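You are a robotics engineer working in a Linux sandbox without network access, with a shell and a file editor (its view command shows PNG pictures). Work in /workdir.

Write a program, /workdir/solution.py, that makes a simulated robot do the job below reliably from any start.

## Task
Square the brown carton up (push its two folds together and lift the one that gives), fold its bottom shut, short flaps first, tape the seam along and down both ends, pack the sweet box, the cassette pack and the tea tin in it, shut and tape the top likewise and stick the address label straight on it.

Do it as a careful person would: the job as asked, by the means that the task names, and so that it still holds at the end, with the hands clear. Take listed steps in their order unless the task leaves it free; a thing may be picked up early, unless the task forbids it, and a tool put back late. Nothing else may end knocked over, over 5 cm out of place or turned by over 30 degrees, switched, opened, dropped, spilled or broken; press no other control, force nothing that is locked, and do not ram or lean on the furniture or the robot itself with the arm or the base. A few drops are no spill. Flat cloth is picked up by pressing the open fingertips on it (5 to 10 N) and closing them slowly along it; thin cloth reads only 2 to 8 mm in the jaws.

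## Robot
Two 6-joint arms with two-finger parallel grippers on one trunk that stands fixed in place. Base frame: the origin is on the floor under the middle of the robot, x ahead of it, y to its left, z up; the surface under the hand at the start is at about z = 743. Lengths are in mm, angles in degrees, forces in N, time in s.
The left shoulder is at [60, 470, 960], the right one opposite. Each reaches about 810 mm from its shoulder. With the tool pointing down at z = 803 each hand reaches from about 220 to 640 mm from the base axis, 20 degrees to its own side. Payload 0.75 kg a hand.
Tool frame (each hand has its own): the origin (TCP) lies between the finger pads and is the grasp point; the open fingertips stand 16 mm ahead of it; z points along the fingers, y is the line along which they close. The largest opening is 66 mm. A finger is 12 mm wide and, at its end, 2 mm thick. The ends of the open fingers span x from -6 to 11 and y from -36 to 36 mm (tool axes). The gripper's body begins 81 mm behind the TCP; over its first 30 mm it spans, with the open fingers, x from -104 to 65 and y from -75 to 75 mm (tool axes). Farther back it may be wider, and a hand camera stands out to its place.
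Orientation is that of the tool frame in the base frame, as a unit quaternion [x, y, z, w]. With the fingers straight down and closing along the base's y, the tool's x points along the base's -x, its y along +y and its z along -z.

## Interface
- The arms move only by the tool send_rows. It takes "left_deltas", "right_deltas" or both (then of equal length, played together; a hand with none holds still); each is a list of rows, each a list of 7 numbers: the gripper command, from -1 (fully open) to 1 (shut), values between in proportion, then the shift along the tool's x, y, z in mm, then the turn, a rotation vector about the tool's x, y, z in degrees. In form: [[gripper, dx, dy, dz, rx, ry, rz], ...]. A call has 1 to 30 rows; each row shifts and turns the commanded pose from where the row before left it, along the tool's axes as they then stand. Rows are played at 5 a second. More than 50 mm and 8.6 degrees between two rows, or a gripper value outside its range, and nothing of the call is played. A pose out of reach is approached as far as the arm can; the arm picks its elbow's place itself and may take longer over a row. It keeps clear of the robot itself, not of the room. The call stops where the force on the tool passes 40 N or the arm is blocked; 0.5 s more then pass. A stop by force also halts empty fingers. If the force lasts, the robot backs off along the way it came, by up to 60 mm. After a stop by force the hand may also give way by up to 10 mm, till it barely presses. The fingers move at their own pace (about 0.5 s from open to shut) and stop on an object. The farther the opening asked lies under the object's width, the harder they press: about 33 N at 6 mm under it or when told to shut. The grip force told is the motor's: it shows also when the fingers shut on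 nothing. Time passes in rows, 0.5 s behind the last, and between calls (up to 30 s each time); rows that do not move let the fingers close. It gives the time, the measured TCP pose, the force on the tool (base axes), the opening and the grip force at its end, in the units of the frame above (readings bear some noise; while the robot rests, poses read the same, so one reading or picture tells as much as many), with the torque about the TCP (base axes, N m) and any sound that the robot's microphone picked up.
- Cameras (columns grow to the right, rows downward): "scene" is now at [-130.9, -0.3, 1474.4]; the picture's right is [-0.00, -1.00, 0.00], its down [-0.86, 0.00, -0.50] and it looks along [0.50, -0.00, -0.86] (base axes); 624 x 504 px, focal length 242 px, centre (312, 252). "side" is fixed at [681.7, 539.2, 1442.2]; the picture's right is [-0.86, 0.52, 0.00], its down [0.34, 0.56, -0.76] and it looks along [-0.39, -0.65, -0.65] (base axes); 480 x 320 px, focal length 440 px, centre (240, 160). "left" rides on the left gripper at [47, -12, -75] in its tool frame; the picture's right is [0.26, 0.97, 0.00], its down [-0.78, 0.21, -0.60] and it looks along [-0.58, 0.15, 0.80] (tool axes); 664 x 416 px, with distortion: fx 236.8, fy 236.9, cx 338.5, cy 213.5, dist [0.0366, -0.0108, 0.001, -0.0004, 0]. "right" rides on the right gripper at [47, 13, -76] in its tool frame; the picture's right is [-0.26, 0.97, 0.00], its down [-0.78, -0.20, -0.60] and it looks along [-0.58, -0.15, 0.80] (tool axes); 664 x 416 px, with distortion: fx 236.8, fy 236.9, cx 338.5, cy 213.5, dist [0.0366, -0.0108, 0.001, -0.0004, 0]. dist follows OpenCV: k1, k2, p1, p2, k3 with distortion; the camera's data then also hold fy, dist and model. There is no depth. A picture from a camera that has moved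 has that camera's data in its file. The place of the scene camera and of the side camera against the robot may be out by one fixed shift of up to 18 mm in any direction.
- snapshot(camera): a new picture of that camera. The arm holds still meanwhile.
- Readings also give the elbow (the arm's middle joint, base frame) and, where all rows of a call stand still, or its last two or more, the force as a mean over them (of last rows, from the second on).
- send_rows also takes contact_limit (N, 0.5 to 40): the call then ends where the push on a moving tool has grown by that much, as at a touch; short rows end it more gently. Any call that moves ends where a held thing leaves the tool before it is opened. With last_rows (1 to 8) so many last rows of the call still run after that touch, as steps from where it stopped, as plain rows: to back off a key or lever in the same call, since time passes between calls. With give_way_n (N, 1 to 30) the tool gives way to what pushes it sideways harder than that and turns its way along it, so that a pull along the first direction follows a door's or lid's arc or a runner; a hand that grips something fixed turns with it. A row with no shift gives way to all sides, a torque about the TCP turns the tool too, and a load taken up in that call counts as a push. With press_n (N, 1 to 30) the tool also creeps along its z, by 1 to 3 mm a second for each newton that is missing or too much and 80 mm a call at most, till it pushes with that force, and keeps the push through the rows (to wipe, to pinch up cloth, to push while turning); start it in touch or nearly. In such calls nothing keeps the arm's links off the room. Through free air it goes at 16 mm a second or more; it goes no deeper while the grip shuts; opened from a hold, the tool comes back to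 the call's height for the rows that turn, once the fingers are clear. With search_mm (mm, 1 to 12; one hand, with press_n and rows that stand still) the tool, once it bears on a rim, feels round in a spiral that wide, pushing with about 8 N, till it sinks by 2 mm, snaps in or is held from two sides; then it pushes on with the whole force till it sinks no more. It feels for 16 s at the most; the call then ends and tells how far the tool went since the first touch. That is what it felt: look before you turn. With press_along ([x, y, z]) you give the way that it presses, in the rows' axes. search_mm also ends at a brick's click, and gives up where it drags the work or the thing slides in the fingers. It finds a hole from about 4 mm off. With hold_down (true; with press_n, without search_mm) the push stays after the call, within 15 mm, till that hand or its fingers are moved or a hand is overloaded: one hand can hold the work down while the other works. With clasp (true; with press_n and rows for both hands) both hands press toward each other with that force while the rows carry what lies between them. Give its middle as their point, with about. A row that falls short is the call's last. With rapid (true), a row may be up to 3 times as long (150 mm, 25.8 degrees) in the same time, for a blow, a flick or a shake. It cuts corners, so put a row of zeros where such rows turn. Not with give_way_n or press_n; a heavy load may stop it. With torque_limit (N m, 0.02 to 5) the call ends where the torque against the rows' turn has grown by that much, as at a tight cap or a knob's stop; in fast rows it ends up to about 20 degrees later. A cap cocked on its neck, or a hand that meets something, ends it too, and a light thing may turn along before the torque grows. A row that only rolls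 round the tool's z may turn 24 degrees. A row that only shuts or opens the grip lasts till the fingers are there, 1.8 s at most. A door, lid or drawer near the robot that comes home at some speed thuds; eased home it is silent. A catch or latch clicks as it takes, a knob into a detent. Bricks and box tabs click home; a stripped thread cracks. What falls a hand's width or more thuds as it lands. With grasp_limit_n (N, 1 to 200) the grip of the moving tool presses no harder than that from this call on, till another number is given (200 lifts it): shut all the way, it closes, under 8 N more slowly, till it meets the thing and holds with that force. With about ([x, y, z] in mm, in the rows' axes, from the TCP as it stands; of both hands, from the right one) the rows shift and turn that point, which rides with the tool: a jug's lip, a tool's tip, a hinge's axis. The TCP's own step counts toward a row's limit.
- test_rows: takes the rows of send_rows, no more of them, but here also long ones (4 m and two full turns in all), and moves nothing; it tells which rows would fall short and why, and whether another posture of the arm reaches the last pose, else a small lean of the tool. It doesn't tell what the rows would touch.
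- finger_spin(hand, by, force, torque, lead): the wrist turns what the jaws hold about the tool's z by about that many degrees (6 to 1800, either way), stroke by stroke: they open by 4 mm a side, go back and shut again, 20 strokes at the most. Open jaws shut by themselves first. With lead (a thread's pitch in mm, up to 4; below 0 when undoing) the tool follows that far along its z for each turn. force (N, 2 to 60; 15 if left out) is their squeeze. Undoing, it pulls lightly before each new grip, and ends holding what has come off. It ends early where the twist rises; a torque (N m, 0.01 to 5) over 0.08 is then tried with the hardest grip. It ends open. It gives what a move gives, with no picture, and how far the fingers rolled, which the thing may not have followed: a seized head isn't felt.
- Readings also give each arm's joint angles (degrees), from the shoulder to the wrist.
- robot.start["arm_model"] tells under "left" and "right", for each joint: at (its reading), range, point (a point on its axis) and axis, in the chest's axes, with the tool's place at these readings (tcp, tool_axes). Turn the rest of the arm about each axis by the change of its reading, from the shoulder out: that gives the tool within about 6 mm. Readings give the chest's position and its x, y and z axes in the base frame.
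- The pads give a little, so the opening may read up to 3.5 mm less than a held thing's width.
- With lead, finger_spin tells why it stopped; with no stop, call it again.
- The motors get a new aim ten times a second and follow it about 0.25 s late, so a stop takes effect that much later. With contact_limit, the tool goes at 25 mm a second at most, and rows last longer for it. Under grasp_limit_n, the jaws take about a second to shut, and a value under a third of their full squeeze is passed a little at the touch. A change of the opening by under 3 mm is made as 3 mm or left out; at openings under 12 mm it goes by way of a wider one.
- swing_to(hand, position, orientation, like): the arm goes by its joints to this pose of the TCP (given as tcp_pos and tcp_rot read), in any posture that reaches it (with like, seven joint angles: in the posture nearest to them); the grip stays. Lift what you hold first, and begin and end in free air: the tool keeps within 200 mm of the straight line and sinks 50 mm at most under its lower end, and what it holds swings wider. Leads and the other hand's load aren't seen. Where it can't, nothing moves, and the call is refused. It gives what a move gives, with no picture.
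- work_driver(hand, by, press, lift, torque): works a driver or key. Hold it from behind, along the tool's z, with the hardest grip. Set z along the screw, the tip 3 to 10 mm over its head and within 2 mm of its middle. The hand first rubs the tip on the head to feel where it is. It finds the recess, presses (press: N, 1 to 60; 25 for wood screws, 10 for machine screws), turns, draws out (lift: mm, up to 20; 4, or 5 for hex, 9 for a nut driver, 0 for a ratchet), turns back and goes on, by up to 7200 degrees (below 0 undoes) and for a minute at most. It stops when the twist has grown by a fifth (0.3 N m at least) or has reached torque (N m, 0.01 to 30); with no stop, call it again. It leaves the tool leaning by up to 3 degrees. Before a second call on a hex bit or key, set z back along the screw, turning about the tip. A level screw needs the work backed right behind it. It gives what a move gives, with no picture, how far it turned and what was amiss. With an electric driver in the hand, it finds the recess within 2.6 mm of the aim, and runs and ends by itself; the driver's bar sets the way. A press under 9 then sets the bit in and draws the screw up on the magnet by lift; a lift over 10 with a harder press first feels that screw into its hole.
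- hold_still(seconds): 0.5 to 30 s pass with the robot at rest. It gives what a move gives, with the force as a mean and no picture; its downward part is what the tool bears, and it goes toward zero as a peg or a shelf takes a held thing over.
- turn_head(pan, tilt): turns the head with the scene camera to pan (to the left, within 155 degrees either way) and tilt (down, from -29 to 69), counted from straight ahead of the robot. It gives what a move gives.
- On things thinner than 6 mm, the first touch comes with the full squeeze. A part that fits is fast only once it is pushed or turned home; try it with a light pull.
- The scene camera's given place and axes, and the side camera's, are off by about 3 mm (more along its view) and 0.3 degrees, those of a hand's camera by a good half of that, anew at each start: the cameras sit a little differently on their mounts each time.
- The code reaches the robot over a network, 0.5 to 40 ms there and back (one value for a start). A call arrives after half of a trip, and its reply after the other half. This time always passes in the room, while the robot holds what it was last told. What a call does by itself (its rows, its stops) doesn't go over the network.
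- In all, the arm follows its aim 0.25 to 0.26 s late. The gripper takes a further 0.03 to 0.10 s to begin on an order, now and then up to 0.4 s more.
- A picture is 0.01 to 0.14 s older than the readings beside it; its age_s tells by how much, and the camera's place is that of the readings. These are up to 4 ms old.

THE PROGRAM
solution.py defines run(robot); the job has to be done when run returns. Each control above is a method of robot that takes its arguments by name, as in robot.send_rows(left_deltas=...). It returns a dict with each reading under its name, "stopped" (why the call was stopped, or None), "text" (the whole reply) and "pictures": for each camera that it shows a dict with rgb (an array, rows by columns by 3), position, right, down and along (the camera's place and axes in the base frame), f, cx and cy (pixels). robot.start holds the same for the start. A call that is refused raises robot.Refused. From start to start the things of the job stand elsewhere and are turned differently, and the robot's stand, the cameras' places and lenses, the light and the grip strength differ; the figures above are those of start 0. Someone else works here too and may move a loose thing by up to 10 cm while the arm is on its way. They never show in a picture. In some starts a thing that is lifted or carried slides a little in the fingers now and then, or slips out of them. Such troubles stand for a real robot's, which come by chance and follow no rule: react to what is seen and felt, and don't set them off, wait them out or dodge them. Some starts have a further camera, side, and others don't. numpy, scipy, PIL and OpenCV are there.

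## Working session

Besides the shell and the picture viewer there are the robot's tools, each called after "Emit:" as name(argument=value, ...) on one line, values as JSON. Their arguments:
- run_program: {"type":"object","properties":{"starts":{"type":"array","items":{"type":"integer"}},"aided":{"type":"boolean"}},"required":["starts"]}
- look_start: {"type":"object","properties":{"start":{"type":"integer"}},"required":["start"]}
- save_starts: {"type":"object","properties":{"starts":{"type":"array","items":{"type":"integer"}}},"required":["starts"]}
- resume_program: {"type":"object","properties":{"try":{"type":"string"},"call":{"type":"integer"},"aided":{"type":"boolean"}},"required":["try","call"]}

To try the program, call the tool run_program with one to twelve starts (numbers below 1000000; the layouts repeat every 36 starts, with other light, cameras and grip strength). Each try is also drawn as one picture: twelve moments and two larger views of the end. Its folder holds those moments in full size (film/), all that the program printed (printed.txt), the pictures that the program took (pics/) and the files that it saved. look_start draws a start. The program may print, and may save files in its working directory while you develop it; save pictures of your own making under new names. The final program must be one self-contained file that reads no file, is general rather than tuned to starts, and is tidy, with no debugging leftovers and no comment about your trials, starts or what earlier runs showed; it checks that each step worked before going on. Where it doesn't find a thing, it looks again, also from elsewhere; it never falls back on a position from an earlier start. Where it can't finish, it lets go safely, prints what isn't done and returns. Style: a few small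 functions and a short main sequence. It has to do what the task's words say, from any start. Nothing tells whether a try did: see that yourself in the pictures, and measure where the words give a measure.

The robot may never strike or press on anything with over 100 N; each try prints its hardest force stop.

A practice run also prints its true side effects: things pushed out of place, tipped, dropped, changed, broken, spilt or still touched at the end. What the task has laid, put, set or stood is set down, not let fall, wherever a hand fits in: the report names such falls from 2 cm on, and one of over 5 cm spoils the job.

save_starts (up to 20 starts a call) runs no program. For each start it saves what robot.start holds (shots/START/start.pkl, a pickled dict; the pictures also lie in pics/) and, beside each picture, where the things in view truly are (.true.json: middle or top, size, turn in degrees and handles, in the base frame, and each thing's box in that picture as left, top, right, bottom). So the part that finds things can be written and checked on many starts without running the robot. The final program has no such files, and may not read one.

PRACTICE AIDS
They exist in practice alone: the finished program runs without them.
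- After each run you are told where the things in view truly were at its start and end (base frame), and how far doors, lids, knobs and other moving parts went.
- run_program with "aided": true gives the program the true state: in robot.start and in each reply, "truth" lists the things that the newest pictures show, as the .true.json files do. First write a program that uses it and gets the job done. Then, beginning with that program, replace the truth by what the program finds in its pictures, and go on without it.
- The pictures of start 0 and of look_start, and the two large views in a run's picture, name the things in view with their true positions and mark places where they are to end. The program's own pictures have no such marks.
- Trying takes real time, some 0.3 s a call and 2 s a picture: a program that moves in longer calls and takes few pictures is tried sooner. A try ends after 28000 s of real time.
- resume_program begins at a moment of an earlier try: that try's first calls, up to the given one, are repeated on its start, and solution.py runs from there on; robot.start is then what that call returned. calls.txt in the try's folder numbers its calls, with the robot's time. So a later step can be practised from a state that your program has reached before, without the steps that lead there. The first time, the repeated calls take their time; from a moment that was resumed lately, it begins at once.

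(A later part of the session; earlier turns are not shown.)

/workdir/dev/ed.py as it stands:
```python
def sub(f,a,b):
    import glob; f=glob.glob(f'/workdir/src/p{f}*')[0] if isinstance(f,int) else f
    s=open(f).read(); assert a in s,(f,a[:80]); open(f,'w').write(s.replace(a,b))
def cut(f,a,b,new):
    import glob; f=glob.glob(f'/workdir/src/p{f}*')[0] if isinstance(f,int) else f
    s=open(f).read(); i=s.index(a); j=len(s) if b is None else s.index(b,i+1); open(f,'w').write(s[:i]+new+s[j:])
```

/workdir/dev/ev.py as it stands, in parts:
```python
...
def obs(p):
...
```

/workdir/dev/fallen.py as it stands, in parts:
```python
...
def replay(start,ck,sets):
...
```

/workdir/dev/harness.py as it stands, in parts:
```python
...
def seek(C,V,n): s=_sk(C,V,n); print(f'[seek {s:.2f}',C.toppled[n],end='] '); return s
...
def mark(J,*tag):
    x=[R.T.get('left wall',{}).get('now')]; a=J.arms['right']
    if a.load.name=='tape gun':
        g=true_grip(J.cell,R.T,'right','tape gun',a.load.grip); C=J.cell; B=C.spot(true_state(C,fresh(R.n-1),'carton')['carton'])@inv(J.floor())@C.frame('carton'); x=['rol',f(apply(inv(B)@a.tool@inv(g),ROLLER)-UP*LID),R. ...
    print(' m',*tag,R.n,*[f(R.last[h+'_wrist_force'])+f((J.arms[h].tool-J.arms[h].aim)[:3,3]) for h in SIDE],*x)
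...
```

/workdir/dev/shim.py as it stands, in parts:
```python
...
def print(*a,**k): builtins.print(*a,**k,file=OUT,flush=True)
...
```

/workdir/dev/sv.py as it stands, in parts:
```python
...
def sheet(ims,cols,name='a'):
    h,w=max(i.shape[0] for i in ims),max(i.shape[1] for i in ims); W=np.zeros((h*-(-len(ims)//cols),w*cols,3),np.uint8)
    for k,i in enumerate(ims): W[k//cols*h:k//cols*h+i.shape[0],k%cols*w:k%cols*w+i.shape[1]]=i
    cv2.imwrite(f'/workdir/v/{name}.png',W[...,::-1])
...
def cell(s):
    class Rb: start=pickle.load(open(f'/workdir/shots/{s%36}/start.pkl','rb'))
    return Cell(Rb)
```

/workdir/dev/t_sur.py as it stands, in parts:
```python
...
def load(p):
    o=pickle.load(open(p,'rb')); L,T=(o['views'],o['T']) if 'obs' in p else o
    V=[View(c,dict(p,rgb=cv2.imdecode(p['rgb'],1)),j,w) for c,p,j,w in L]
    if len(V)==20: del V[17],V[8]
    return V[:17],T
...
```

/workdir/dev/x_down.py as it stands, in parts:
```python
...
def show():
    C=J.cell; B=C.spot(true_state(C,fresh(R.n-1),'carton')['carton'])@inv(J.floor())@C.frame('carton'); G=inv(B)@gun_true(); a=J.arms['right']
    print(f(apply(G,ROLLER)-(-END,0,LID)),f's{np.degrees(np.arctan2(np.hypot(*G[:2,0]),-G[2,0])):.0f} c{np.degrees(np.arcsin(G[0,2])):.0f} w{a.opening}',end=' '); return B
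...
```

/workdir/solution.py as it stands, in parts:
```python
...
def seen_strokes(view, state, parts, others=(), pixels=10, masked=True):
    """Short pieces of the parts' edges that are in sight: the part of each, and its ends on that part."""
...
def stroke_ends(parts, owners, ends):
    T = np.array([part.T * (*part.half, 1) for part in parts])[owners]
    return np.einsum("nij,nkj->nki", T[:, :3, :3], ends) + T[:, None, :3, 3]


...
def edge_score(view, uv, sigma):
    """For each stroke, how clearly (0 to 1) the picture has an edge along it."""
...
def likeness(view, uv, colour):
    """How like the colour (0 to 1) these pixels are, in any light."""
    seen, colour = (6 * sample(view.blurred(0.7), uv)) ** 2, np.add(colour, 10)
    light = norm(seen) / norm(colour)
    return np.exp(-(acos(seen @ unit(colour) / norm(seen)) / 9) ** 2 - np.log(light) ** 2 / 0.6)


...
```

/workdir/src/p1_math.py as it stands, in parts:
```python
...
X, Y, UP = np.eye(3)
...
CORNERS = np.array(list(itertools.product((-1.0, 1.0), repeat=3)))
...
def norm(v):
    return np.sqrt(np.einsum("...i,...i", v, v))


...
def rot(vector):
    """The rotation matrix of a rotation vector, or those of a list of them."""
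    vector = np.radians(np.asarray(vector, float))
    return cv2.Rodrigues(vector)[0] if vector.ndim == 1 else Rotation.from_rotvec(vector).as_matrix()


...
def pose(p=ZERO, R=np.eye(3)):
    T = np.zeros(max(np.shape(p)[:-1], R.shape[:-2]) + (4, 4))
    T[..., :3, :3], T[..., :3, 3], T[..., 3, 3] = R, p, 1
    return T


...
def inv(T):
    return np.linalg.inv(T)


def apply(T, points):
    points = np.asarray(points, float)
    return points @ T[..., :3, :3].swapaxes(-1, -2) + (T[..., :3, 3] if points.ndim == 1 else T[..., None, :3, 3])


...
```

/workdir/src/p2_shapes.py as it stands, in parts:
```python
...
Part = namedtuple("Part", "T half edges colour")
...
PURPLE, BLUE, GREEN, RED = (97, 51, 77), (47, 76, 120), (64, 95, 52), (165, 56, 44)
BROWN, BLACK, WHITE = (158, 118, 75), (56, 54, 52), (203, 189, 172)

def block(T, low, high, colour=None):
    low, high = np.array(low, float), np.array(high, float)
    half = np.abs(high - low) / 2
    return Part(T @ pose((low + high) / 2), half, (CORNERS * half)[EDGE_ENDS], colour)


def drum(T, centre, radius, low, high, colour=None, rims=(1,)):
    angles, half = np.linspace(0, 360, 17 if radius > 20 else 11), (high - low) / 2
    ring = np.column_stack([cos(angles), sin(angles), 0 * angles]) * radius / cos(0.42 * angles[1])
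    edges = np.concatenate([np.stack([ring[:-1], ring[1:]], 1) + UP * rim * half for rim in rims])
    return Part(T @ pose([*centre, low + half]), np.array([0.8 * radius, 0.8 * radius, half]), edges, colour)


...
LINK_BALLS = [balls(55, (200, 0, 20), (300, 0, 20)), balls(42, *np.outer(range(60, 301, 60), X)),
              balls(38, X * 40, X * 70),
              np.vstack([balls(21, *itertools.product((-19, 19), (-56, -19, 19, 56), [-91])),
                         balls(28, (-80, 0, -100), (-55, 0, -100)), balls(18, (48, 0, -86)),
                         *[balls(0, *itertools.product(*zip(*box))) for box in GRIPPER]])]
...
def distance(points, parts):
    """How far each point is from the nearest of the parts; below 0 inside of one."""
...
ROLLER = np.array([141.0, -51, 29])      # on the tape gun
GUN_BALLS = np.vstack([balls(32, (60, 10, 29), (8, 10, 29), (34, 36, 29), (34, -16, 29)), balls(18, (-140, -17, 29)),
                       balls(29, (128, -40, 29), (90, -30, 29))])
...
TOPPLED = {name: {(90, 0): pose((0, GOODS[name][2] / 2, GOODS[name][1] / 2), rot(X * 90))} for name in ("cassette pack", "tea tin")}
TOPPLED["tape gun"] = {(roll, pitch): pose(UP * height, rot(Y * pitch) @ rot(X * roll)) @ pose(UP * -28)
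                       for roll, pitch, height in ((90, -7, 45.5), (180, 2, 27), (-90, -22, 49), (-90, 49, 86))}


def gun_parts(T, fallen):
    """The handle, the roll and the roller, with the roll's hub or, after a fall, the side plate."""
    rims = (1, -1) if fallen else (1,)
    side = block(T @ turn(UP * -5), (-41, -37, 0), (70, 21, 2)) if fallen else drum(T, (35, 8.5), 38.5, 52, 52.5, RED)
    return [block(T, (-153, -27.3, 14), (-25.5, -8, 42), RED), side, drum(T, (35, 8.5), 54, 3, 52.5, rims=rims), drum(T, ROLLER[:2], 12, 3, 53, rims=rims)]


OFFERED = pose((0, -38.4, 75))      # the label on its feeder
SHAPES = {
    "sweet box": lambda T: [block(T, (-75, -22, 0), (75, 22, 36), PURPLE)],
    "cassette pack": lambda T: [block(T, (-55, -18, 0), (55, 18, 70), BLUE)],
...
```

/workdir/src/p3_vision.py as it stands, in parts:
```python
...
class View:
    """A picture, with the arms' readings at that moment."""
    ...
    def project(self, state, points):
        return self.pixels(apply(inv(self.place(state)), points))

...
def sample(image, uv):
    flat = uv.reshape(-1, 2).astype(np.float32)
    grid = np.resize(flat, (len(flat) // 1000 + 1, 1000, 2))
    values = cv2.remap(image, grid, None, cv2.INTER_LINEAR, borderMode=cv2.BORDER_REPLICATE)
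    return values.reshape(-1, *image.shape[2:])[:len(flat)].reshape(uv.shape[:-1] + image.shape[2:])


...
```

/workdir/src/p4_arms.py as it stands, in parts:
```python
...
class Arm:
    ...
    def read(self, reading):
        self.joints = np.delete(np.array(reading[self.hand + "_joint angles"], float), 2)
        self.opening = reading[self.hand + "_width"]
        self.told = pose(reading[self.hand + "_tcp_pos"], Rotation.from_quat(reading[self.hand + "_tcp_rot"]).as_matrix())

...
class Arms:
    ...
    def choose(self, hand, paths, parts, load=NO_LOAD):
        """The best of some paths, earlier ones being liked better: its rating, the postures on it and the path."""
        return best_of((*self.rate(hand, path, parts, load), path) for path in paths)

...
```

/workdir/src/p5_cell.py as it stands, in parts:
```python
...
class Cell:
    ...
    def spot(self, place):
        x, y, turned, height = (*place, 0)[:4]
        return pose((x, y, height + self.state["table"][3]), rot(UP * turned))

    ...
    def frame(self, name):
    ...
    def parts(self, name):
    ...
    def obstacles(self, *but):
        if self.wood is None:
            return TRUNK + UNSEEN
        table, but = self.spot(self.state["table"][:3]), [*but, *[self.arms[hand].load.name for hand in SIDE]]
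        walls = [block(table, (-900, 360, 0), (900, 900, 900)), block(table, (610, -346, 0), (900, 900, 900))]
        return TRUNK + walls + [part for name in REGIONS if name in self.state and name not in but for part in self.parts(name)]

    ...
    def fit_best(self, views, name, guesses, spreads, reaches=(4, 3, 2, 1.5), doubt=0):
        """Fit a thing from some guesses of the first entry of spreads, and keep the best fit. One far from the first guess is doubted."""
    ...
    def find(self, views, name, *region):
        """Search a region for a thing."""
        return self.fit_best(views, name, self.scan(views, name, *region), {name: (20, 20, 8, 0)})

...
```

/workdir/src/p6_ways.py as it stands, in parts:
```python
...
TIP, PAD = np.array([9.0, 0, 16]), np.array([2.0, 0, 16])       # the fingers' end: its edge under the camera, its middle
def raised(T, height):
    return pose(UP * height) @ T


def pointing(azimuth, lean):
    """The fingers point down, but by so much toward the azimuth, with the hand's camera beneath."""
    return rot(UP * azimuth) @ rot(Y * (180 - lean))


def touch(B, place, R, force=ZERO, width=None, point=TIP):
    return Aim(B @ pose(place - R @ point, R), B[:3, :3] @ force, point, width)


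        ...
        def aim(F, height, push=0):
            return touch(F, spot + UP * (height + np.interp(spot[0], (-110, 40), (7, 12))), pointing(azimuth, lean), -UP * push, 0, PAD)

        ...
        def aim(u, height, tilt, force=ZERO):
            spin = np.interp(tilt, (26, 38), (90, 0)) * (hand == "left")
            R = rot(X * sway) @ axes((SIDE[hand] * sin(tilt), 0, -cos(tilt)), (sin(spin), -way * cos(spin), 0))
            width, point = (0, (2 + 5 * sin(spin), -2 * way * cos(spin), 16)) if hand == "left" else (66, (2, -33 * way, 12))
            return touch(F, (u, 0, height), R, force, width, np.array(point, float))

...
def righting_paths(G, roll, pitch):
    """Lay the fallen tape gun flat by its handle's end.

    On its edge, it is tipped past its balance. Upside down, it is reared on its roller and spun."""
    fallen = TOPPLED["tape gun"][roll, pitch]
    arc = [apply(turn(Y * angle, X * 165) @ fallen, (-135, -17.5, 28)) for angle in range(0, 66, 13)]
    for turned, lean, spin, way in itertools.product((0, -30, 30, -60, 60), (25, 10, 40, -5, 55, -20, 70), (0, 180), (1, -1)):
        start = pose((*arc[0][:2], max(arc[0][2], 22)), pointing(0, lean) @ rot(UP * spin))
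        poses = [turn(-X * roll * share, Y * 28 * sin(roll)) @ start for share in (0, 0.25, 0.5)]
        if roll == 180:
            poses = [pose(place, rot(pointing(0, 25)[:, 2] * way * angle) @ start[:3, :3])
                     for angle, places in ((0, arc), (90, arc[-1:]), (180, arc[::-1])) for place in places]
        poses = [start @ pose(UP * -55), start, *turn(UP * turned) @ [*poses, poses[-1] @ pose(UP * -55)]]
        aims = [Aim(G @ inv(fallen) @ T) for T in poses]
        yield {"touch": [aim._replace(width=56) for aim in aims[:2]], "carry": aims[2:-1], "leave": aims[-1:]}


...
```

```bash
cd /workdir && cat > dev/t_425.py <<'E'
exec(open('/workdir/dev/fallen.py').read())
C,S=replay(425,12,[(275,276,278,280),(305,306,308,310),(374,375,377,379)])
ims=[]
for V in S:
    s=C.seek(V,n); print(f'{s:.2f}',C.toppled[n],C.state[n]); p=C.state[n].copy()
    ims+=[show(v,C.state,C.parts(n),1,(80,0,580,260)) for v in V[1:]]
    for t in [None,*TOPPLED[n]]:
        C.toppled[n]=t; s=C.find(V,n,p[:2],(48,48),p[2]+np.array([-8,0,8])); print('  ',t,f'{s:.2f}',C.state[n])
sheet(ims,3)
C,S=replay(428,20,[(521,522,524,527)]); v=S[0][1]
C.toppled[n]=(180,2); C.fit_best(S[0][:2],n,[np.array([369,-619,61,0.])],{n:(20,20,8,0)})
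from scipy.optimize import least_squares
for uv in [(170,73),(178,128),(268,149),(341,107),(340,97)]:
    print(f(least_squares(lambda p:v.project(C.state,apply(C.frame(n),(*p,0)))-uv,[0,0]).x),end=' ')
print(ROLLER)
E
OMP_NUM_THREADS=1 timeout 400 python3 dev/t_425.py
```

```text
0.60 (90, -7) [ 398.5 -668.    23.1    0. ]
   None 0.31 [ 404.8 -651.7   14.1    0. ]
   (90, -7) 0.69 [ 402.2 -664.6   24.1    0. ]
   (180, 2) 0.42 [ 407.6 -685.2   15.2    0. ]
   (-90, -22) 0.47 [ 399.1 -666.8   21.6    0. ]
   (-90, 49) 0.17 [ 417.4 -616.5   14.6    0. ]
0.68 (90, -7) [ 398.3 -652.7   14.     0. ]
   None 0.32 [ 390.5 -638.2    5.7    0. ]
   (90, -7) 0.75 [ 398.9 -653.9   13.5    0. ]
   (180, 2) 0.39 [ 396.7 -671.3    6.3    0. ]
   (-90, -22) 0.52 [ 398.3 -655.4   12.3    0. ]
   (-90, 49) 0.19 [ 417.9 -603.9    5.3    0. ]
0.65 (90, -7) [ 411.1 -671.    15.6    0. ]
   None 0.35 [ 403.4 -659.3    7.7    0. ]
   (90, -7) 0.73 [ 411.8 -672.8   14.8    0. ]
   (180, 2) 0.40 [ 407.1 -691.3    7.9    0. ]
   (-90, -22) 0.51 [ 410.6 -673.7   14.4    0. ]
   (-90, 49) 0.24 [ 432.1 -619.3   23.7    0. ]
(-36 -33) (-35 24) (68 23) (144 -48) (140 -58) [141. -51.  29.]
```

View /workdir/v/a.png

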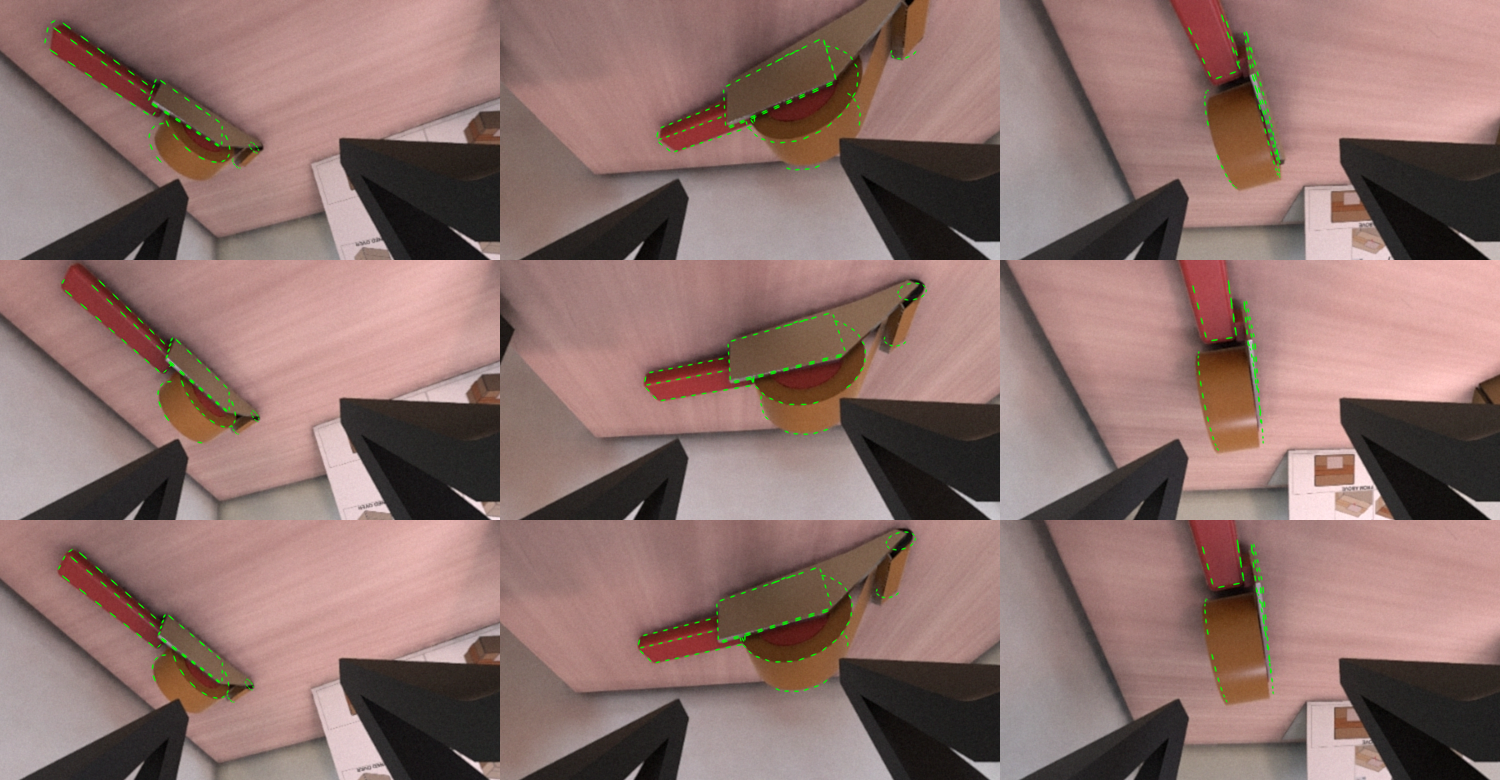

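```bash
cd /workdir && cat > dev/t_425b.py <<'E'
exec(open('/workdir/dev/fallen.py').read())
C,S=replay(425,12,[])
OPT=list(itertools.product((0, -30, 30, -60, 60), (25, 10, 40, -5, 55, -20, 70), (0, 180), (1, -1)))
def gap(path): return (distance(apply(path['touch'][1].T,LINK_BALLS[-1][:,:3]),C.parts(n))-LINK_BALLS[-1][:,3]).min()
for p in [(402,-665,24),(399,-654,13.5),(412,-673,15),(411,-671,15.6),(415,-668,18)]:
    C.toppled[n]=(90,-7); C.state[n]=np.array([*p,0.]); P=list(righting_paths(C.frame(n),90,-7)); r,Q,path=C.arms.choose('right',P,C.obstacles('table',n)); i=[q is path for q in P].index(True)
    print(p,round(r,1),OPT[i],round(gap(path)))
for t in TOPPLED[n]:
    C.toppled[n]=t; P=list(righting_paths(C.frame(n),*t)); print(t,[(o[1:3],round(gap(p))) for o,p in zip(OPT[:28:2],P[:28:2])])
E
OMP_NUM_THREADS=1 timeout 400 python3 dev/t_425b.py; grep -n -B1 -A16 "^def shove_paths" src/p6_ways.py | cut -c1-190; grep -n -A14 "^def best_of" src/p1_math.py; grep -n -A4 "^def pointing" src/*.py
```

```text
(402, -665, 24) 11.0 (0, -20, 0, 1) -19
(399, -654, 13.5) 11.2 (0, -20, 0, 1) -19
(412, -673, 15) 8.8 (0, -5, 0, 1) 7
(411, -671, 15.6) 8.0 (0, -5, 0, 1) 7
(415, -668, 18) 8.9 (0, -5, 0, 1) 7
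(90, -7) [((25, 0), 65), ((25, 180), 65), ((10, 0), 33), ((10, 180), 52), ((40, 0), 60), ((40, 180), 60), ((-5, 0), 7), ((-5, 180), 27), ((55, 0), 57), ((55, 180), 57), ((-20, 0), -19), ((-20, 180), 6), ((70, 0), 54), ((70, 180), 54)]
(180, 2) [((25, 0), 51), ((25, 180), 51), ((10, 0), 53), ((10, 180), 53), ((40, 0), 50), ((40, 180), 50), ((-5, 0), 40), ((-5, 180), 45), ((55, 0), 50), ((55, 180), 50), ((-20, 0), 11), ((-20, 180), 20), ((70, 0), 50), ((70, 180), 50)]
(-90, -22) [((25, 0), 66), ((25, 180), 66), ((10, 0), 40), ((10, 180), 45), ((40, 0), 61), ((40, 180), 61), ((-5, 0), 7), ((-5, 180), 22), ((55, 0), 56), ((55, 180), 56), ((-20, 0), -18), ((-20, 180), 0), ((70, 0), 53), ((70, 180), 53)]
(-90, 49) [((25, 0), 52), ((25, 180), 52), ((10, 0), 52), ((10, 180), 52), ((40, 0), 53), ((40, 180), 53), ((-5, 0), 52), ((-5, 180), 52), ((55, 0), 52), ((55, 180), 52), ((-20, 0), 53), ((-20, 180), 53), ((70, 0), 52), ((70, 180), 52)]
181-
182:def shove_paths(G, goal):
183-    """Slide the tape gun over the table by its handle."""
184-    for x, lean, azimuth in itertools.product((-52, -125), (0, 15, -15, 30, -30), (0, 180)):
185-        aims = [touch(T, (x, -17.5, 12), pointing(azimuth, lean), point=PAD) for T in (raised(G, 65), G, goal, raised(goal, 65))]
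186-        yield {"touch": [aim._replace(width=56) for aim in aims[:2]], "carry": aims[2:3], "leave": aims[3:]}
187-
188-
189-def righting_paths(G, roll, pitch):
190-    """Lay the fallen tape gun flat by its handle's end.
191-
192-    On its edge, it is tipped past its balance. Upside down, it is reared on its roller and spun."""
193-    fallen = TOPPLED["tape gun"][roll, pitch]
194-    arc = [apply(turn(Y * angle, X * 165) @ fallen, (-135, -17.5, 28)) for angle in range(0, 66, 13)]
195-    for turned, lean, spin, way in itertools.product((0, -30, 30, -60, 60), (25, 10, 40, -5, 55, -20, 70), (0, 180), (1, -1)):
196-        start = pose((*arc[0][:2], max(arc[0][2], 22)), pointing(0, lean) @ rot(UP * spin))
197-        poses = [turn(-X * roll * share, Y * 28 * sin(roll)) @ start for share in (0, 0.25, 0.5)]
198-        if roll == 180:
43:def best_of(entries, enough=10, patience=2):
44-    """The entry with the best rating. The longer the search lasts, the lower a rating is enough to end it."""
45-    best = None
46-    for i, entry in enumerate(entries):
47-        best = max(best or entry, entry, key=first)
48-        if best[0] > max(enough - i / patience, enough / 2):
49-            break
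50-    return best
51-
52-
53-def norm(v):
54-    return np.sqrt(np.einsum("...i,...i", v, v))
55-
56-
57-def unit(v):
src/p6_ways.py:12:def pointing(azimuth, lean):
src/p6_ways.py-13-    """The fingers point down, but by so much toward the azimuth, with the hand's camera beneath."""
src/p6_ways.py-14-    return rot(UP * azimuth) @ rot(Y * (180 - lean))
src/p6_ways.py-15-
src/p6_ways.py-16-
```

```bash
cd /workdir && cat dev/ed.py; sed -n 1,30p src/p6_ways.py | cut -c1-170; grep -n "GUN_BALLS\|^ROLLER" src/p2_shapes.py | cut -c1-220; grep -n "shove_paths" src/*.py | cut -c1-140; ls runs/117_start23 | head -30 | tr '\n' ' '; tail -32 runs/117_start23/solution.py | cut -c1-260
```

```text
def sub(f,a,b):
    import glob; f=glob.glob(f'/workdir/src/p{f}*')[0] if isinstance(f,int) else f
    s=open(f).read(); assert a in s,(f,a[:80]); open(f,'w').write(s.replace(a,b))
def cut(f,a,b,new):
    import glob; f=glob.glob(f'/workdir/src/p{f}*')[0] if isinstance(f,int) else f
    s=open(f).read(); i=s.index(a); j=len(s) if b is None else s.index(b,i+1); open(f,'w').write(s[:i]+new+s[j:])
# ---------------------------------------------------------------- the hands' paths
# A path is a dict of legs, each a list of aims. These functions give the paths that a hand may take for one step.
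# B is the carton's pose, with x along its seam and z up; F is the place on the table under it.

TIP, PAD = np.array([9.0, 0, 16]), np.array([2.0, 0, 16])       # the fingers' end: its edge under the camera, its middle


def raised(T, height):
    return pose(UP * height) @ T


def pointing(azimuth, lean):
    """The fingers point down, but by so much toward the azimuth, with the hand's camera beneath."""
    return rot(UP * azimuth) @ rot(Y * (180 - lean))


def touch(B, place, R, force=ZERO, width=None, point=TIP):
    return Aim(B @ pose(place - R @ point, R), B[:3, :3] @ force, point, width)


def drag_paths(start, goal, hand, alone=False):
    """Draw the flat carton over the table under the fingertips. One hand alone leads it; it takes both to turn it."""
    way = apply(inv(start), goal[:3, 3])
    holds = ((0, 35), (10, 14), (0, 30, -30, 55)) if hand == "left" else ([0], (10, 14), (180, 140, 90, 270))
    for back, lean, azimuth in itertools.product(*holds):
        spot = X * 50 + way / norm(way / (80, 45, 1) + 1e-6) if alone else X * (-90 if hand == "left" else 95) - Y * back

        def aim(F, height, push=0):
            return touch(F, spot + UP * (height + np.interp(spot[0], (-110, 40), (7, 12))), pointing(azimuth, lean), -UP * push, 0, PAD)

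104:ROLLER = np.array([141.0, -51, 29])      # on the tape gun
105:GUN_BALLS = np.vstack([balls(32, (60, 10, 29), (8, 10, 29), (34, 36, 29), (34, -16, 29)), balls(18, (-140, -17, 29)),
src/p6_ways.py:182:def shove_paths(G, goal):
src/p7_plan.py:77:            yield self.rate("right", shove_paths(home, G), but)
src/p8_steps.py:145:            self.handle_gun(lambda G: shove_paths(G, cell.spot(place)))
calls.txt ck1.pkl ck2.pkl ck3.pkl ck4.pkl ck5.pkl ck6.pkl ck7.pkl film film.png joints.pkl obs001.pkl obs002.pkl obs003.pkl obs004.pkl obs005.pkl obs006.pkl obs007.pkl obs008.pkl obs009.pkl obs010.pkl obs011.pkl obs012.pkl obs013.pkl obs014.pkl obs015.pkl obs016.pkl obs017.pkl obs018.pkl obs019.pkl     global R,SIDECAM
    try: robot.snapshot(camera='side'); SIDECAM=True
    except Exception: SIDECAM=False
    R=Rec(robot); R.n=int(SIDECAM); t0=time.process_time()
    try:
        if _run: _run(R)
        else:
            for what,step,*a in sequence(Job(R)): step(*a)
    except Failed as e: print('FAILED',e,[fr.name for fr in traceback.extract_tb(e.__traceback__)][1:])
    except Exception as e: print(repr(e),[(x.name,x.lineno) for x in traceback.extract_tb(e.__traceback__)][-4:])
    R.snapshot(camera='scene'); SIDECAM and R.snapshot(camera='side'); R.turn_head(pan=150,tilt=0); R.snapshot(camera='scene')
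    pickle.dump(JL,open('joints.pkl','wb')); print('cpu',round(time.process_time()-t0),'t',R.last.get('t'))

TRUTH,VERB,STOP=0,0,99
MARK,FILM,MAXF=[],[],3
EVERY=1
CK=None

def drop(job,rest,roll):
    C,A=job.cell,job.arms
    job.attempt(SIDE,job.pick,'right','tape gun',GUN_GRIP)
    A['right'].load=A['right'].load._replace(top=ZERO)
    job.reach('right',[{'at':[Aim(C.spot((rest[0]+x,rest[1]+y,rest[2]+yaw,h))@turn(Y*p)@turn(X*roll)@pose(-UP*28)@GUN_HELD)]} for h,p in ((62,0),(75,10),(100,25)) for x,y in ((0,0),(-40,0),(30,30)) for yaw in (0,-25,25)],['tape gun'])
    A['right'].load=NO_LOAD; A.grip('right',66); A.wait(1); job.let_go2(['right']); job.recover('tape gun',['right'])
Job.let_go2=_lg
def _seq(job):
    yield 'a',job.cell.survey
    P=Plan(job.cell); k=int(job.state['table'][3]*1000)%3
    yield 's',job.shove_gun,P.gun
    for roll in (110,-90,185,110,-90)[k:k+3]:
        yield 'd',drop,job,P.gun,roll
        yield 's',job.shove_gun,P.gun
```

```bash
cd /workdir && cat > /tmp/e.py <<'E'
exec(open('/workdir/dev/ed.py').read())
cut(6,'def shove_paths','def righting_paths','''def misses_roll(G, aim):
    """Whether the gripper's body keeps off the tape gun."""
    return (distance(apply(aim.T, LINK_BALLS[-1][:, :3]), gun_parts(G, True)) - LINK_BALLS[-1][:, 3]).min() > 5


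def shove_paths(G, goal, toppled=None):
    """Slide the tape gun over the table by its handle, whichever way up it lies."""
    fallen = TOPPLED["tape gun"].get(toppled, pose())
    start = G @ inv(fallen)
    for x, lean, azimuth in itertools.product((-52, -125, -85), (0, 15, -15, 30, -30), (0, 180)):
        *spot, height = apply(fallen, (x, -17.5, 28))
        aims = [touch(T, (*spot, max(height - 16, 7)), pointing(azimuth, lean), point=PAD) for T in (raised(start, 65), start, goal, raised(goal, 65))]
        if misses_roll(G, aims[1]):
            yield {"touch": [aim._replace(width=56) for aim in aims[:2]], "carry": aims[2:3], "leave": aims[3:]}


''')
sub(6,'''        yield {"touch": [aim._replace(width=56) for aim in aims[:2]], "carry": aims[2:-1], "leave": aims[-1:]}''','''        if misses_roll(G, aims[1]):
            yield {"touch": [aim._replace(width=56) for aim in aims[:2]], "carry": aims[2:-1], "leave": aims[-1:]}''')
E
python3 /tmp/e.py; cat > dev/t_right.py <<'E'
exec(open('/workdir/dev/fallen.py').read())
rng=np.random.default_rng(1)
for start in (425,428):
  C,S=replay(start,12,[]); rest=pickle.load(open(f'/workdir/runs/140_start{start}/ck12.pkl','rb'))['plan']['gun']; print(f(rest)); parts=C.obstacles('table',n)
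  if start==425: C.toppled[n]=None; print(len(list(shove_paths(C.frame(n),C.frame(n)))))
  for t in [None,*TOPPLED[n]]:
    C.toppled[n]=t; out=[]
    R=lambda:C.arms.choose('right',righting_paths(C.frame(n),*t),parts)[0] if t else -9
    C.state[n]=np.array([*rest,0.]); r0=R(); C.state[n]=np.array([*rest,0.])+(40,70,0,0); r1=R()
    for k in range(200):
        C.state[n]=np.array([*rng.uniform((330,-690,-50),(600,-400,110)),0])
        if (distance(apply(C.frame(n),GUN_BALLS[:,:3]),parts)-GUN_BALLS[:,3]).min()<20: continue
        out.append((R(),C.arms.choose('right',shove_paths(C.frame(n),C.spot(rest),t),parts)[0]))
        if len(out)==25: break
    o=np.array(out); print(t,'at rest',f([r0,r1]),'right ok',(o[:,0]>0).sum(),'marg',(o[:,0]>-6).sum(),'either',(o.max(1)>0).sum(),(o.max(1)>-6).sum(),'of',len(o),flush=True)
C.toppled[n]=t=(180,2); C.state[n]=np.array([371,-618,60,0.]); print(C.arms.choose('right',shove_paths(C.frame(n),C.spot(rest),t),parts)[0])
E
time OMP_NUM_THREADS=1 timeout 500 python3 dev/t_right.py
```

```text
(388 -637 3)
25
None at rest (-9 -9) right ok 0 marg 0 either 25 25 of 25
(90, -7) at rest (5 11) right ok 24 marg 25 either 25 25 of 25
(180, 2) at rest (-2 9) right ok 17 marg 23 either 25 25 of 25
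(-90, -22) at rest (4 7) right ok 16 marg 19 either 25 25 of 25
(-90, 49) at rest (7 6) right ok 22 marg 22 either 25 25 of 25
(429 -550 9)
None at rest (-9 -9) right ok 0 marg 0 either 25 25 of 25
(90, -7) at rest (11 7) right ok 21 marg 22 either 24 25 of 25
(180, 2) at rest (8 10) right ok 18 marg 21 either 25 25 of 25
(-90, -22) at rest (9 9) right ok 22 marg 23 either 25 25 of 25
(-90, 49) at rest (7 9) right ok 18 marg 20 either 25 25 of 25
12.0
real	0m23.125s
user	0m22.735s
sys	0m0.064s
```

```bash
cd /workdir && cat > dev/t_fall.py <<'E'
exec(open('/workdir/dev/fallen.py').read())
def one(tag,C,V,k,tt,p):
    r=[]
    for W in (V[:k],V):
        s=C.seek(W,n); ok=C.toppled[n]==tt and norm(C.state[n][:2]-p)<16; r.append(f'{s:.2f}'+' X'*(not ok))
    print(tag,*r,end=' | ',flush=True)
part=int(sys.argv[1])
if part==0:
    C,S=replay(428,20,[(512,513,518),(521,522,527),(530,531,535),(537,538,542),(545,546,551)])
    for V in S: one(428,C,V,2,(180,2),(371,-618))
    C,S=replay(425,12,[(275,276,278,280),(305,306,308,310)])
    for V,p in zip(S,[(402,-665),(399,-654)]): one(425,C,V,2,(90,-7),p)
else:
    for id,t in [('116_2/3',(-90,49)),('116_21/3',(180,2)),('116_5/3',(-90,49)),('117_2/3',(180,2)),('117_23/19',(180,2)),('117_23/5',None),('130_366/31',None),('128_288/12',None)]:
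        o,C,V=obs(id); one(id,C,V[:4],2,t,o['T']['red tape gun']['centre'][:2])
print()
E
export OMP_NUM_THREADS=1; (timeout 280 python3 dev/t_fall.py 0 > /tmp/f0 & timeout 280 python3 dev/t_fall.py 1 > /tmp/f1; wait); cat /tmp/f0 /tmp/f1
cat > /tmp/c.py <<'E'
exec(open('/workdir/dev/ev.py').read())
L=[]
for p in sorted(glob.glob('/workdir/runs/13[0-5]*/obs001.pkl'))[:30]:
    o=pickle.load(open(p,'rb'))
    if o['kind']!='survey': continue
    C=cell(0); b=o['after']; C.state.update(b.pop('state')); C.__dict__.update(b); c,pc,j,w=o['views'][0]; v=View(c,dict(pc,rgb=cv2.imdecode(pc['rgb'],1)),j,w); part=C.parts('tape gun')[2]
    L.append(np.median(sample(v.rgb,v.project(C.state,apply(part.T,.75*CORNERS*part.half))),0))
print(np.median(L,0),np.std(L,0),len(L))
E
timeout 100 python3 /tmp/c.py
```

```text
428 0.35 X 0.46 | 428 0.35 X 0.38 X | 428 0.30 0.36 | 428 0.30 0.34 | 428 0.34 X 0.38 X | 425 0.45 0.60 | 425 0.54 0.68 | 
116_2/3 0.66 0.74 | 116_21/3 0.73 0.85 | 116_5/3 0.56 0.77 | 117_2/3 0.54 0.53 X | 117_23/19 0.40 0.55 | 117_23/5 0.87 1.02 | 130_366/31 0.81 1.05 | 128_288/12 0.44 0.75 | 
[173.   90.8  38.5] [23.4 15.3 11.7] 24
```

```bash
cd /workdir && cat > /tmp/e.py <<'E'
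exec(open('/workdir/dev/ed.py').read())
sub(2,'BROWN, BLACK, WHITE = (158, 118, 75), (56, 54, 52), (203, 189, 172)','BROWN, AMBER, BLACK, WHITE = (158, 118, 75), (155, 88, 36), (56, 54, 52), (203, 189, 172)')
cut(2,'def gun_parts','OFFERED =','''def gun_parts(T, fallen):
    """The handle, the roll and the roller, with the roll's hub or, after a fall, the side plate."""
    outline = np.array([(140, -58, 0), (-36, -33, 0), (-35, 24, 0), (68, 23, 0), (144, -48, 0)])
    plate = Part(T @ pose(X * 16), np.array([51, 22, 1]), np.stack([outline[:-1], outline[1:]], 1) - X * 16, None)
    side, colour, rims = (plate, AMBER, (1, -1)) if fallen else (drum(T, (35, 8.5), 38.5, 52, 52.5, RED), None, (1,))
    return [block(T, (-153, -27.3, 14), (-25.5, -8, 42), RED), side,
            drum(T, (35, 8.5), 54, 3, 52.5, colour, rims), drum(T, ROLLER[:2], 12, 3, 53, None, rims)]


''')
E
python3 /tmp/e.py; export OMP_NUM_THREADS=1; (timeout 280 python3 dev/t_fall.py 0 > /tmp/f0 & timeout 280 python3 dev/t_fall.py 1 > /tmp/f1; wait); cat /tmp/f0 /tmp/f1
```

```text
428 0.38 0.41 | 428 0.31 X 0.37 | 428 0.39 X 0.39 X | 428 0.33 X 0.36 | 428 0.33 X 0.33 X | 425 0.49 0.61 | 425 0.53 0.68 | 
116_2/3 0.63 0.74 | 116_21/3 0.62 0.72 | 116_5/3 0.55 0.76 | 117_2/3 0.45 0.52 | 117_23/19 0.39 0.51 | 117_23/5 0.87 1.02 | 130_366/31 0.81 1.05 | 128_288/12 0.44 0.75 | 
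```

```bash
cd /workdir; cmp solution.py bak/final139.py && echo same; grep -c AMBER src/p2_shapes.py; cat > dev/t_428c.py <<'E'
exec(open('/workdir/dev/fallen.py').read())
C,S=replay(428,20,[(512,513,518),(521,522,527),(530,531,535),(545,546,551)]); ims=[]
for V in S:
    s=C.seek(V[:2],n); print(f'{s:.2f}',C.toppled[n],C.state[n]); ims.append(show(V[0],C.state,C.parts(n),3,(400,190,570,290)))
    C.toppled[n]=(180,2); s=C.fit_best(V[:2],n,[np.array([369,-619,61,0.])],{n:(20,20,8,0)}); print(' true',f'{s:.2f}',C.state[n])
    ims+=[show(V[0],C.state,C.parts(n),3,(400,190,570,290)),show(V[1],C.state,C.parts(n),1.5,(50,0,400,200))]
    for v in V[:2]:
        P=C.parts(n); own,e=seen_strokes(v,C.state,P,(),6.3)
        if len(e): sc=edge_score(v,v.project(C.state,stroke_ends(P,own,e)),.7); print('  ',v.camera,'edges',[(int((own==k).sum()),round(float(sc[own==k].sum()/max((own==k).sum(),1)),2)) for k in range(4)],'col',[f(likeness(v,v.project(C.state,apply(p.T,.75*CORNERS*p.half)),p.colour),1) for p in P if p.colour])
sheet(ims,3)
E
OMP_NUM_THREADS=1 timeout 200 python3 dev/t_428c.py
```

```text
same
2
0.38 (180, 2) [ 369.7 -616.3   55.5    0. ]
 true 0.43 [ 371.4 -618.4   59.2    0. ]
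   scene edges [(23, 0.54), (22, 0.82), (22, 0.58), (9, 0.86)] col ['(0.7 0.5 0.0 0.8 0.2 0.5 0.0 0.5)', '(0.0 0.6 0.8 0.0 0.0 0.5 0.8 0.0)']
   right edges [(42, 0.53), (38, 0.51), (41, 0.37), (15, 0.45)] col ['(0.7 0.3 0.6 0.8 0.7 0.5 0.2 0.0)', '(0.0 0.7 0.7 0.0 0.0 0.8 1.0 0.0)']
0.31 (-90, -22) [ 213.  -737.6  208.1    0. ]
 true 0.36 [ 372.6 -617.3   60.7    0. ]
   scene edges [(16, 0.43), (22, 0.73), (22, 0.59), (9, 0.81)] col ['(0.8 0.6 0.0 0.8 0.0 0.5 0.0 0.4)', '(0.0 0.6 0.9 0.0 0.0 0.5 0.8 0.0)']
   right edges [(41, 0.49), (38, 0.66), (37, 0.35), (15, 0.56)] col ['(0.4 0.2 0.3 0.8 0.0 0.0 0.0 0.0)', '(0.0 0.0 0.7 0.0 0.0 0.0 0.7 0.5)']
0.39 (-90, 49) [ 641.6 -326.2  336.6    0. ]
 true 0.33 [ 370.6 -617.9   58.6    0. ]
   scene edges [(5, 0.41), (22, 0.81), (22, 0.59), (9, 0.84)] col ['(0.8 0.6 0.0 0.8 0.4 0.5 0.0 0.5)', '(0.0 0.5 0.7 0.0 0.0 0.5 0.7 0.0)']
0.33 None [ 367.5 -683.6  137.4    0. ]
 true 0.31 [ 369.5 -614.9   56.4    0. ]
   scene edges [(11, 0.79), (0, 0.0), (4, 0.86), (0, 0.0)] col ['(0.8 0.6 0.7 0.6 0.5 0.5 0.0 0.5)', '(0.0 0.6 0.6 0.0 0.0 0.5 0.0 0.0)']
```

View /workdir/v/a.png

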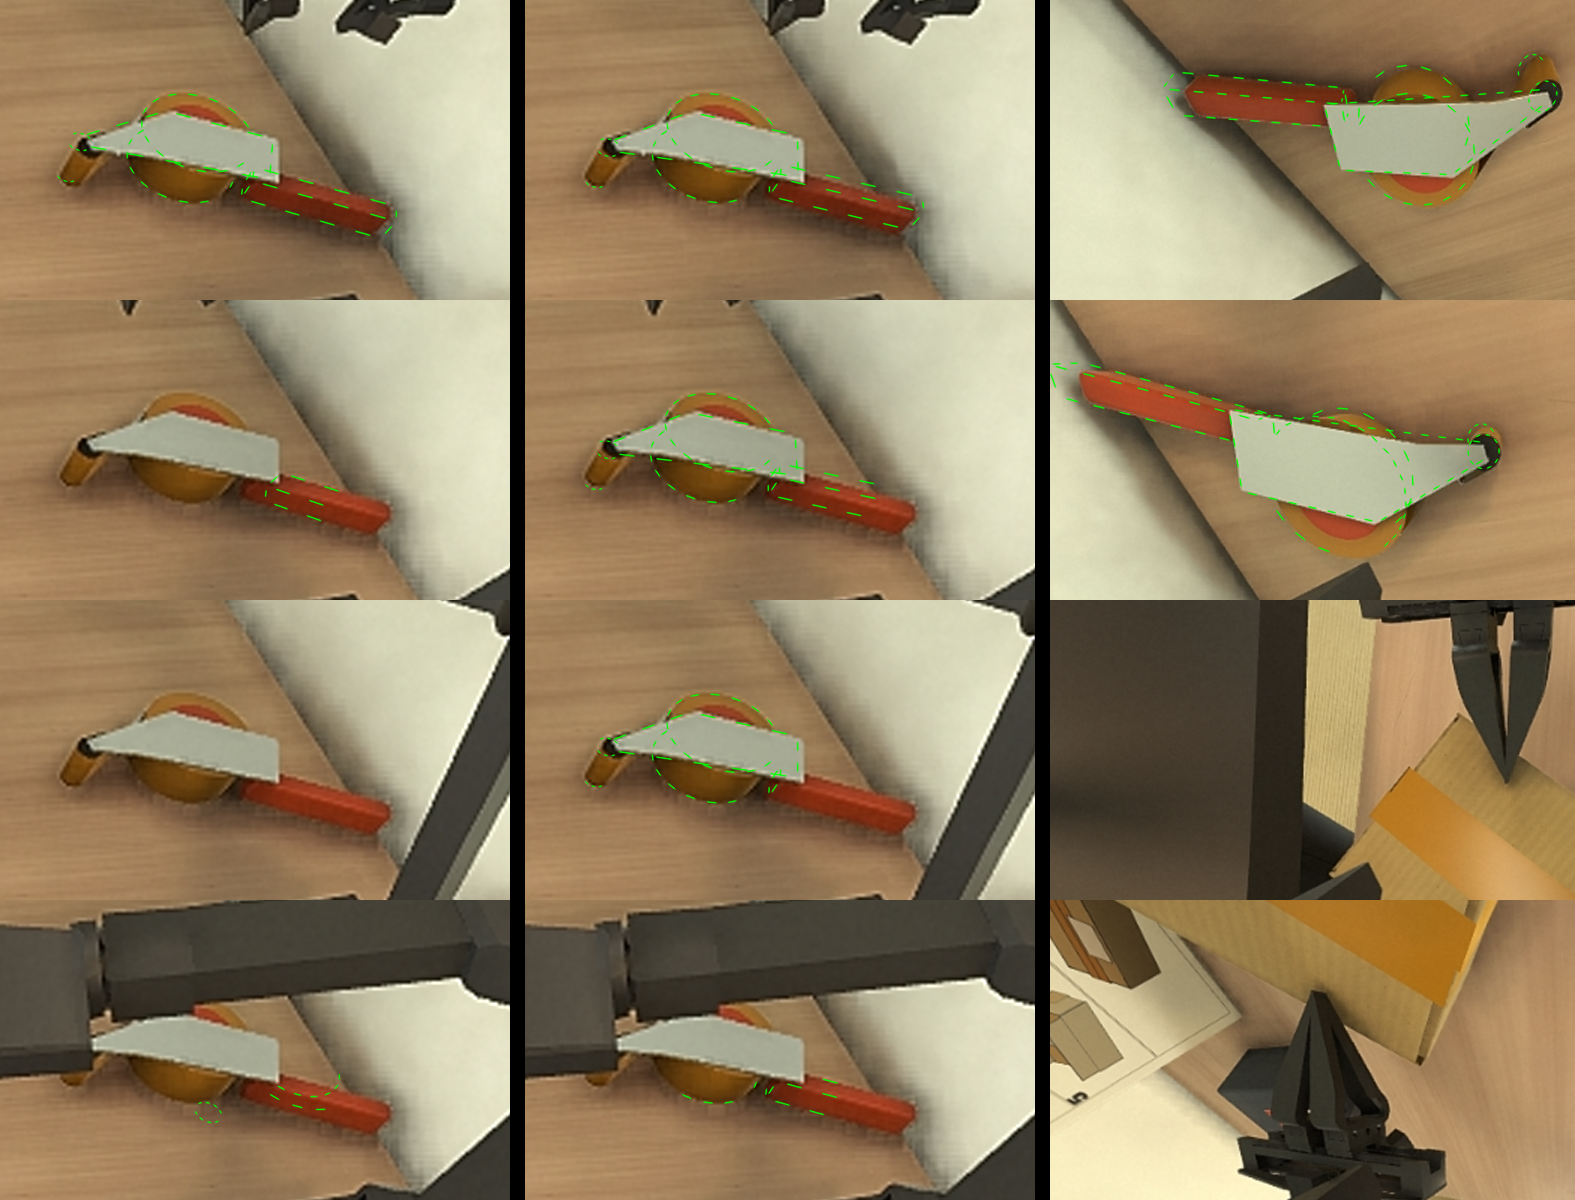

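```bash
cd /workdir && cat > dev/t_428d.py <<'E'
exec(open('/workdir/dev/fallen.py').read())
C,S=replay(428,20,[(512,513,522,527)]); sets=[(428,C,S[0],(371,-618,60))]
for id in ('116_21/3','117_2/3','117_23/9','117_23/19'):
    o,C,V=obs(id); t=o['T']['red tape gun']; sets.append((id,C,V[:4],(*t['centre'][:2],t['yaw'])))
for id,C,V,p in sets:
    R=[]
    for roll,pitch in itertools.product((175,180,185),(-6,-3,0,3)):
        TOPPLED[n][1]=pose(UP*27,rot(Y*pitch)@rot(X*roll))@pose(UP*-28); C.toppled[n]=1
        R.append(C.fit_best(V,n,[np.array([*p,0.])],{n:(20,20,8,0)}))
    print(id,*[f(r,2) for r in np.reshape(R,(3,4))])
E
OMP_NUM_THREADS=1 timeout 200 python3 dev/t_428d.py
```

```text
428 (0.48 0.52 0.53 0.48) (0.48 0.56 0.54 0.46) (0.54 0.53 0.49 0.45)
116_21/3 (0.60 0.69 0.75 0.67) (0.69 0.77 0.81 0.75) (0.69 0.75 0.77 0.72)
117_2/3 (0.36 0.41 0.42 0.35) (0.57 0.58 0.50 0.35) (0.52 0.53 0.46 0.35)
117_23/9 (0.57 0.67 0.69 0.55) (0.68 0.72 0.73 0.63) (0.63 0.66 0.65 0.56)
117_23/19 (0.61 0.60 0.57 0.49) (0.64 0.63 0.57 0.52) (0.55 0.52 0.53 0.46)
```

```bash
cd /workdir && sed -i 's/(180, 2, 27)/(180, -3, 27)/' src/p2_shapes.py && sed -i 's/(180,2)/(180,-3)/g' dev/t_fall.py; export OMP_NUM_THREADS=1; (timeout 280 python3 dev/t_fall.py 0 > /tmp/f0 & timeout 280 python3 dev/t_fall.py 1 > /tmp/f1; wait); cat /tmp/f0 /tmp/f1; sed 's/^part=/AMBER=None; part=/' dev/t_fall.py > /tmp/tf.py;  (timeout 280 python3 /tmp/tf.py 0 > /tmp/f0 & timeout 280 python3 /tmp/tf.py 1 > /tmp/f1; wait); cat /tmp/f0 /tmp/f1
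```

```text
428 0.44 0.46 | 428 0.31 X 0.41 | 428 0.39 X 0.39 X | 428 0.33 X 0.39 | 428 0.33 X 0.33 X | 425 0.49 0.61 | 425 0.53 0.68 | 
116_2/3 0.63 0.74 | 116_21/3 0.62 0.69 | 116_5/3 0.55 0.76 | 117_2/3 0.50 0.61 | 117_23/19 0.39 0.58 | 117_23/5 0.87 1.02 | 130_366/31 0.81 1.05 | 128_288/12 0.44 0.75 | 
428 0.45 0.50 | 428 0.37 X 0.36 X | 428 0.32 0.38 | 428 0.33 0.40 | 428 0.34 X 0.36 X | 425 0.50 0.59 | 425 0.54 0.67 | 
116_2/3 0.63 0.76 | 116_21/3 0.71 0.81 | 116_5/3 0.55 0.70 | 117_2/3 0.59 0.73 | 117_23/19 0.41 0.59 | 117_23/5 0.87 1.02 | 130_366/31 0.81 1.05 | 128_288/12 0.44 0.75 | 
```

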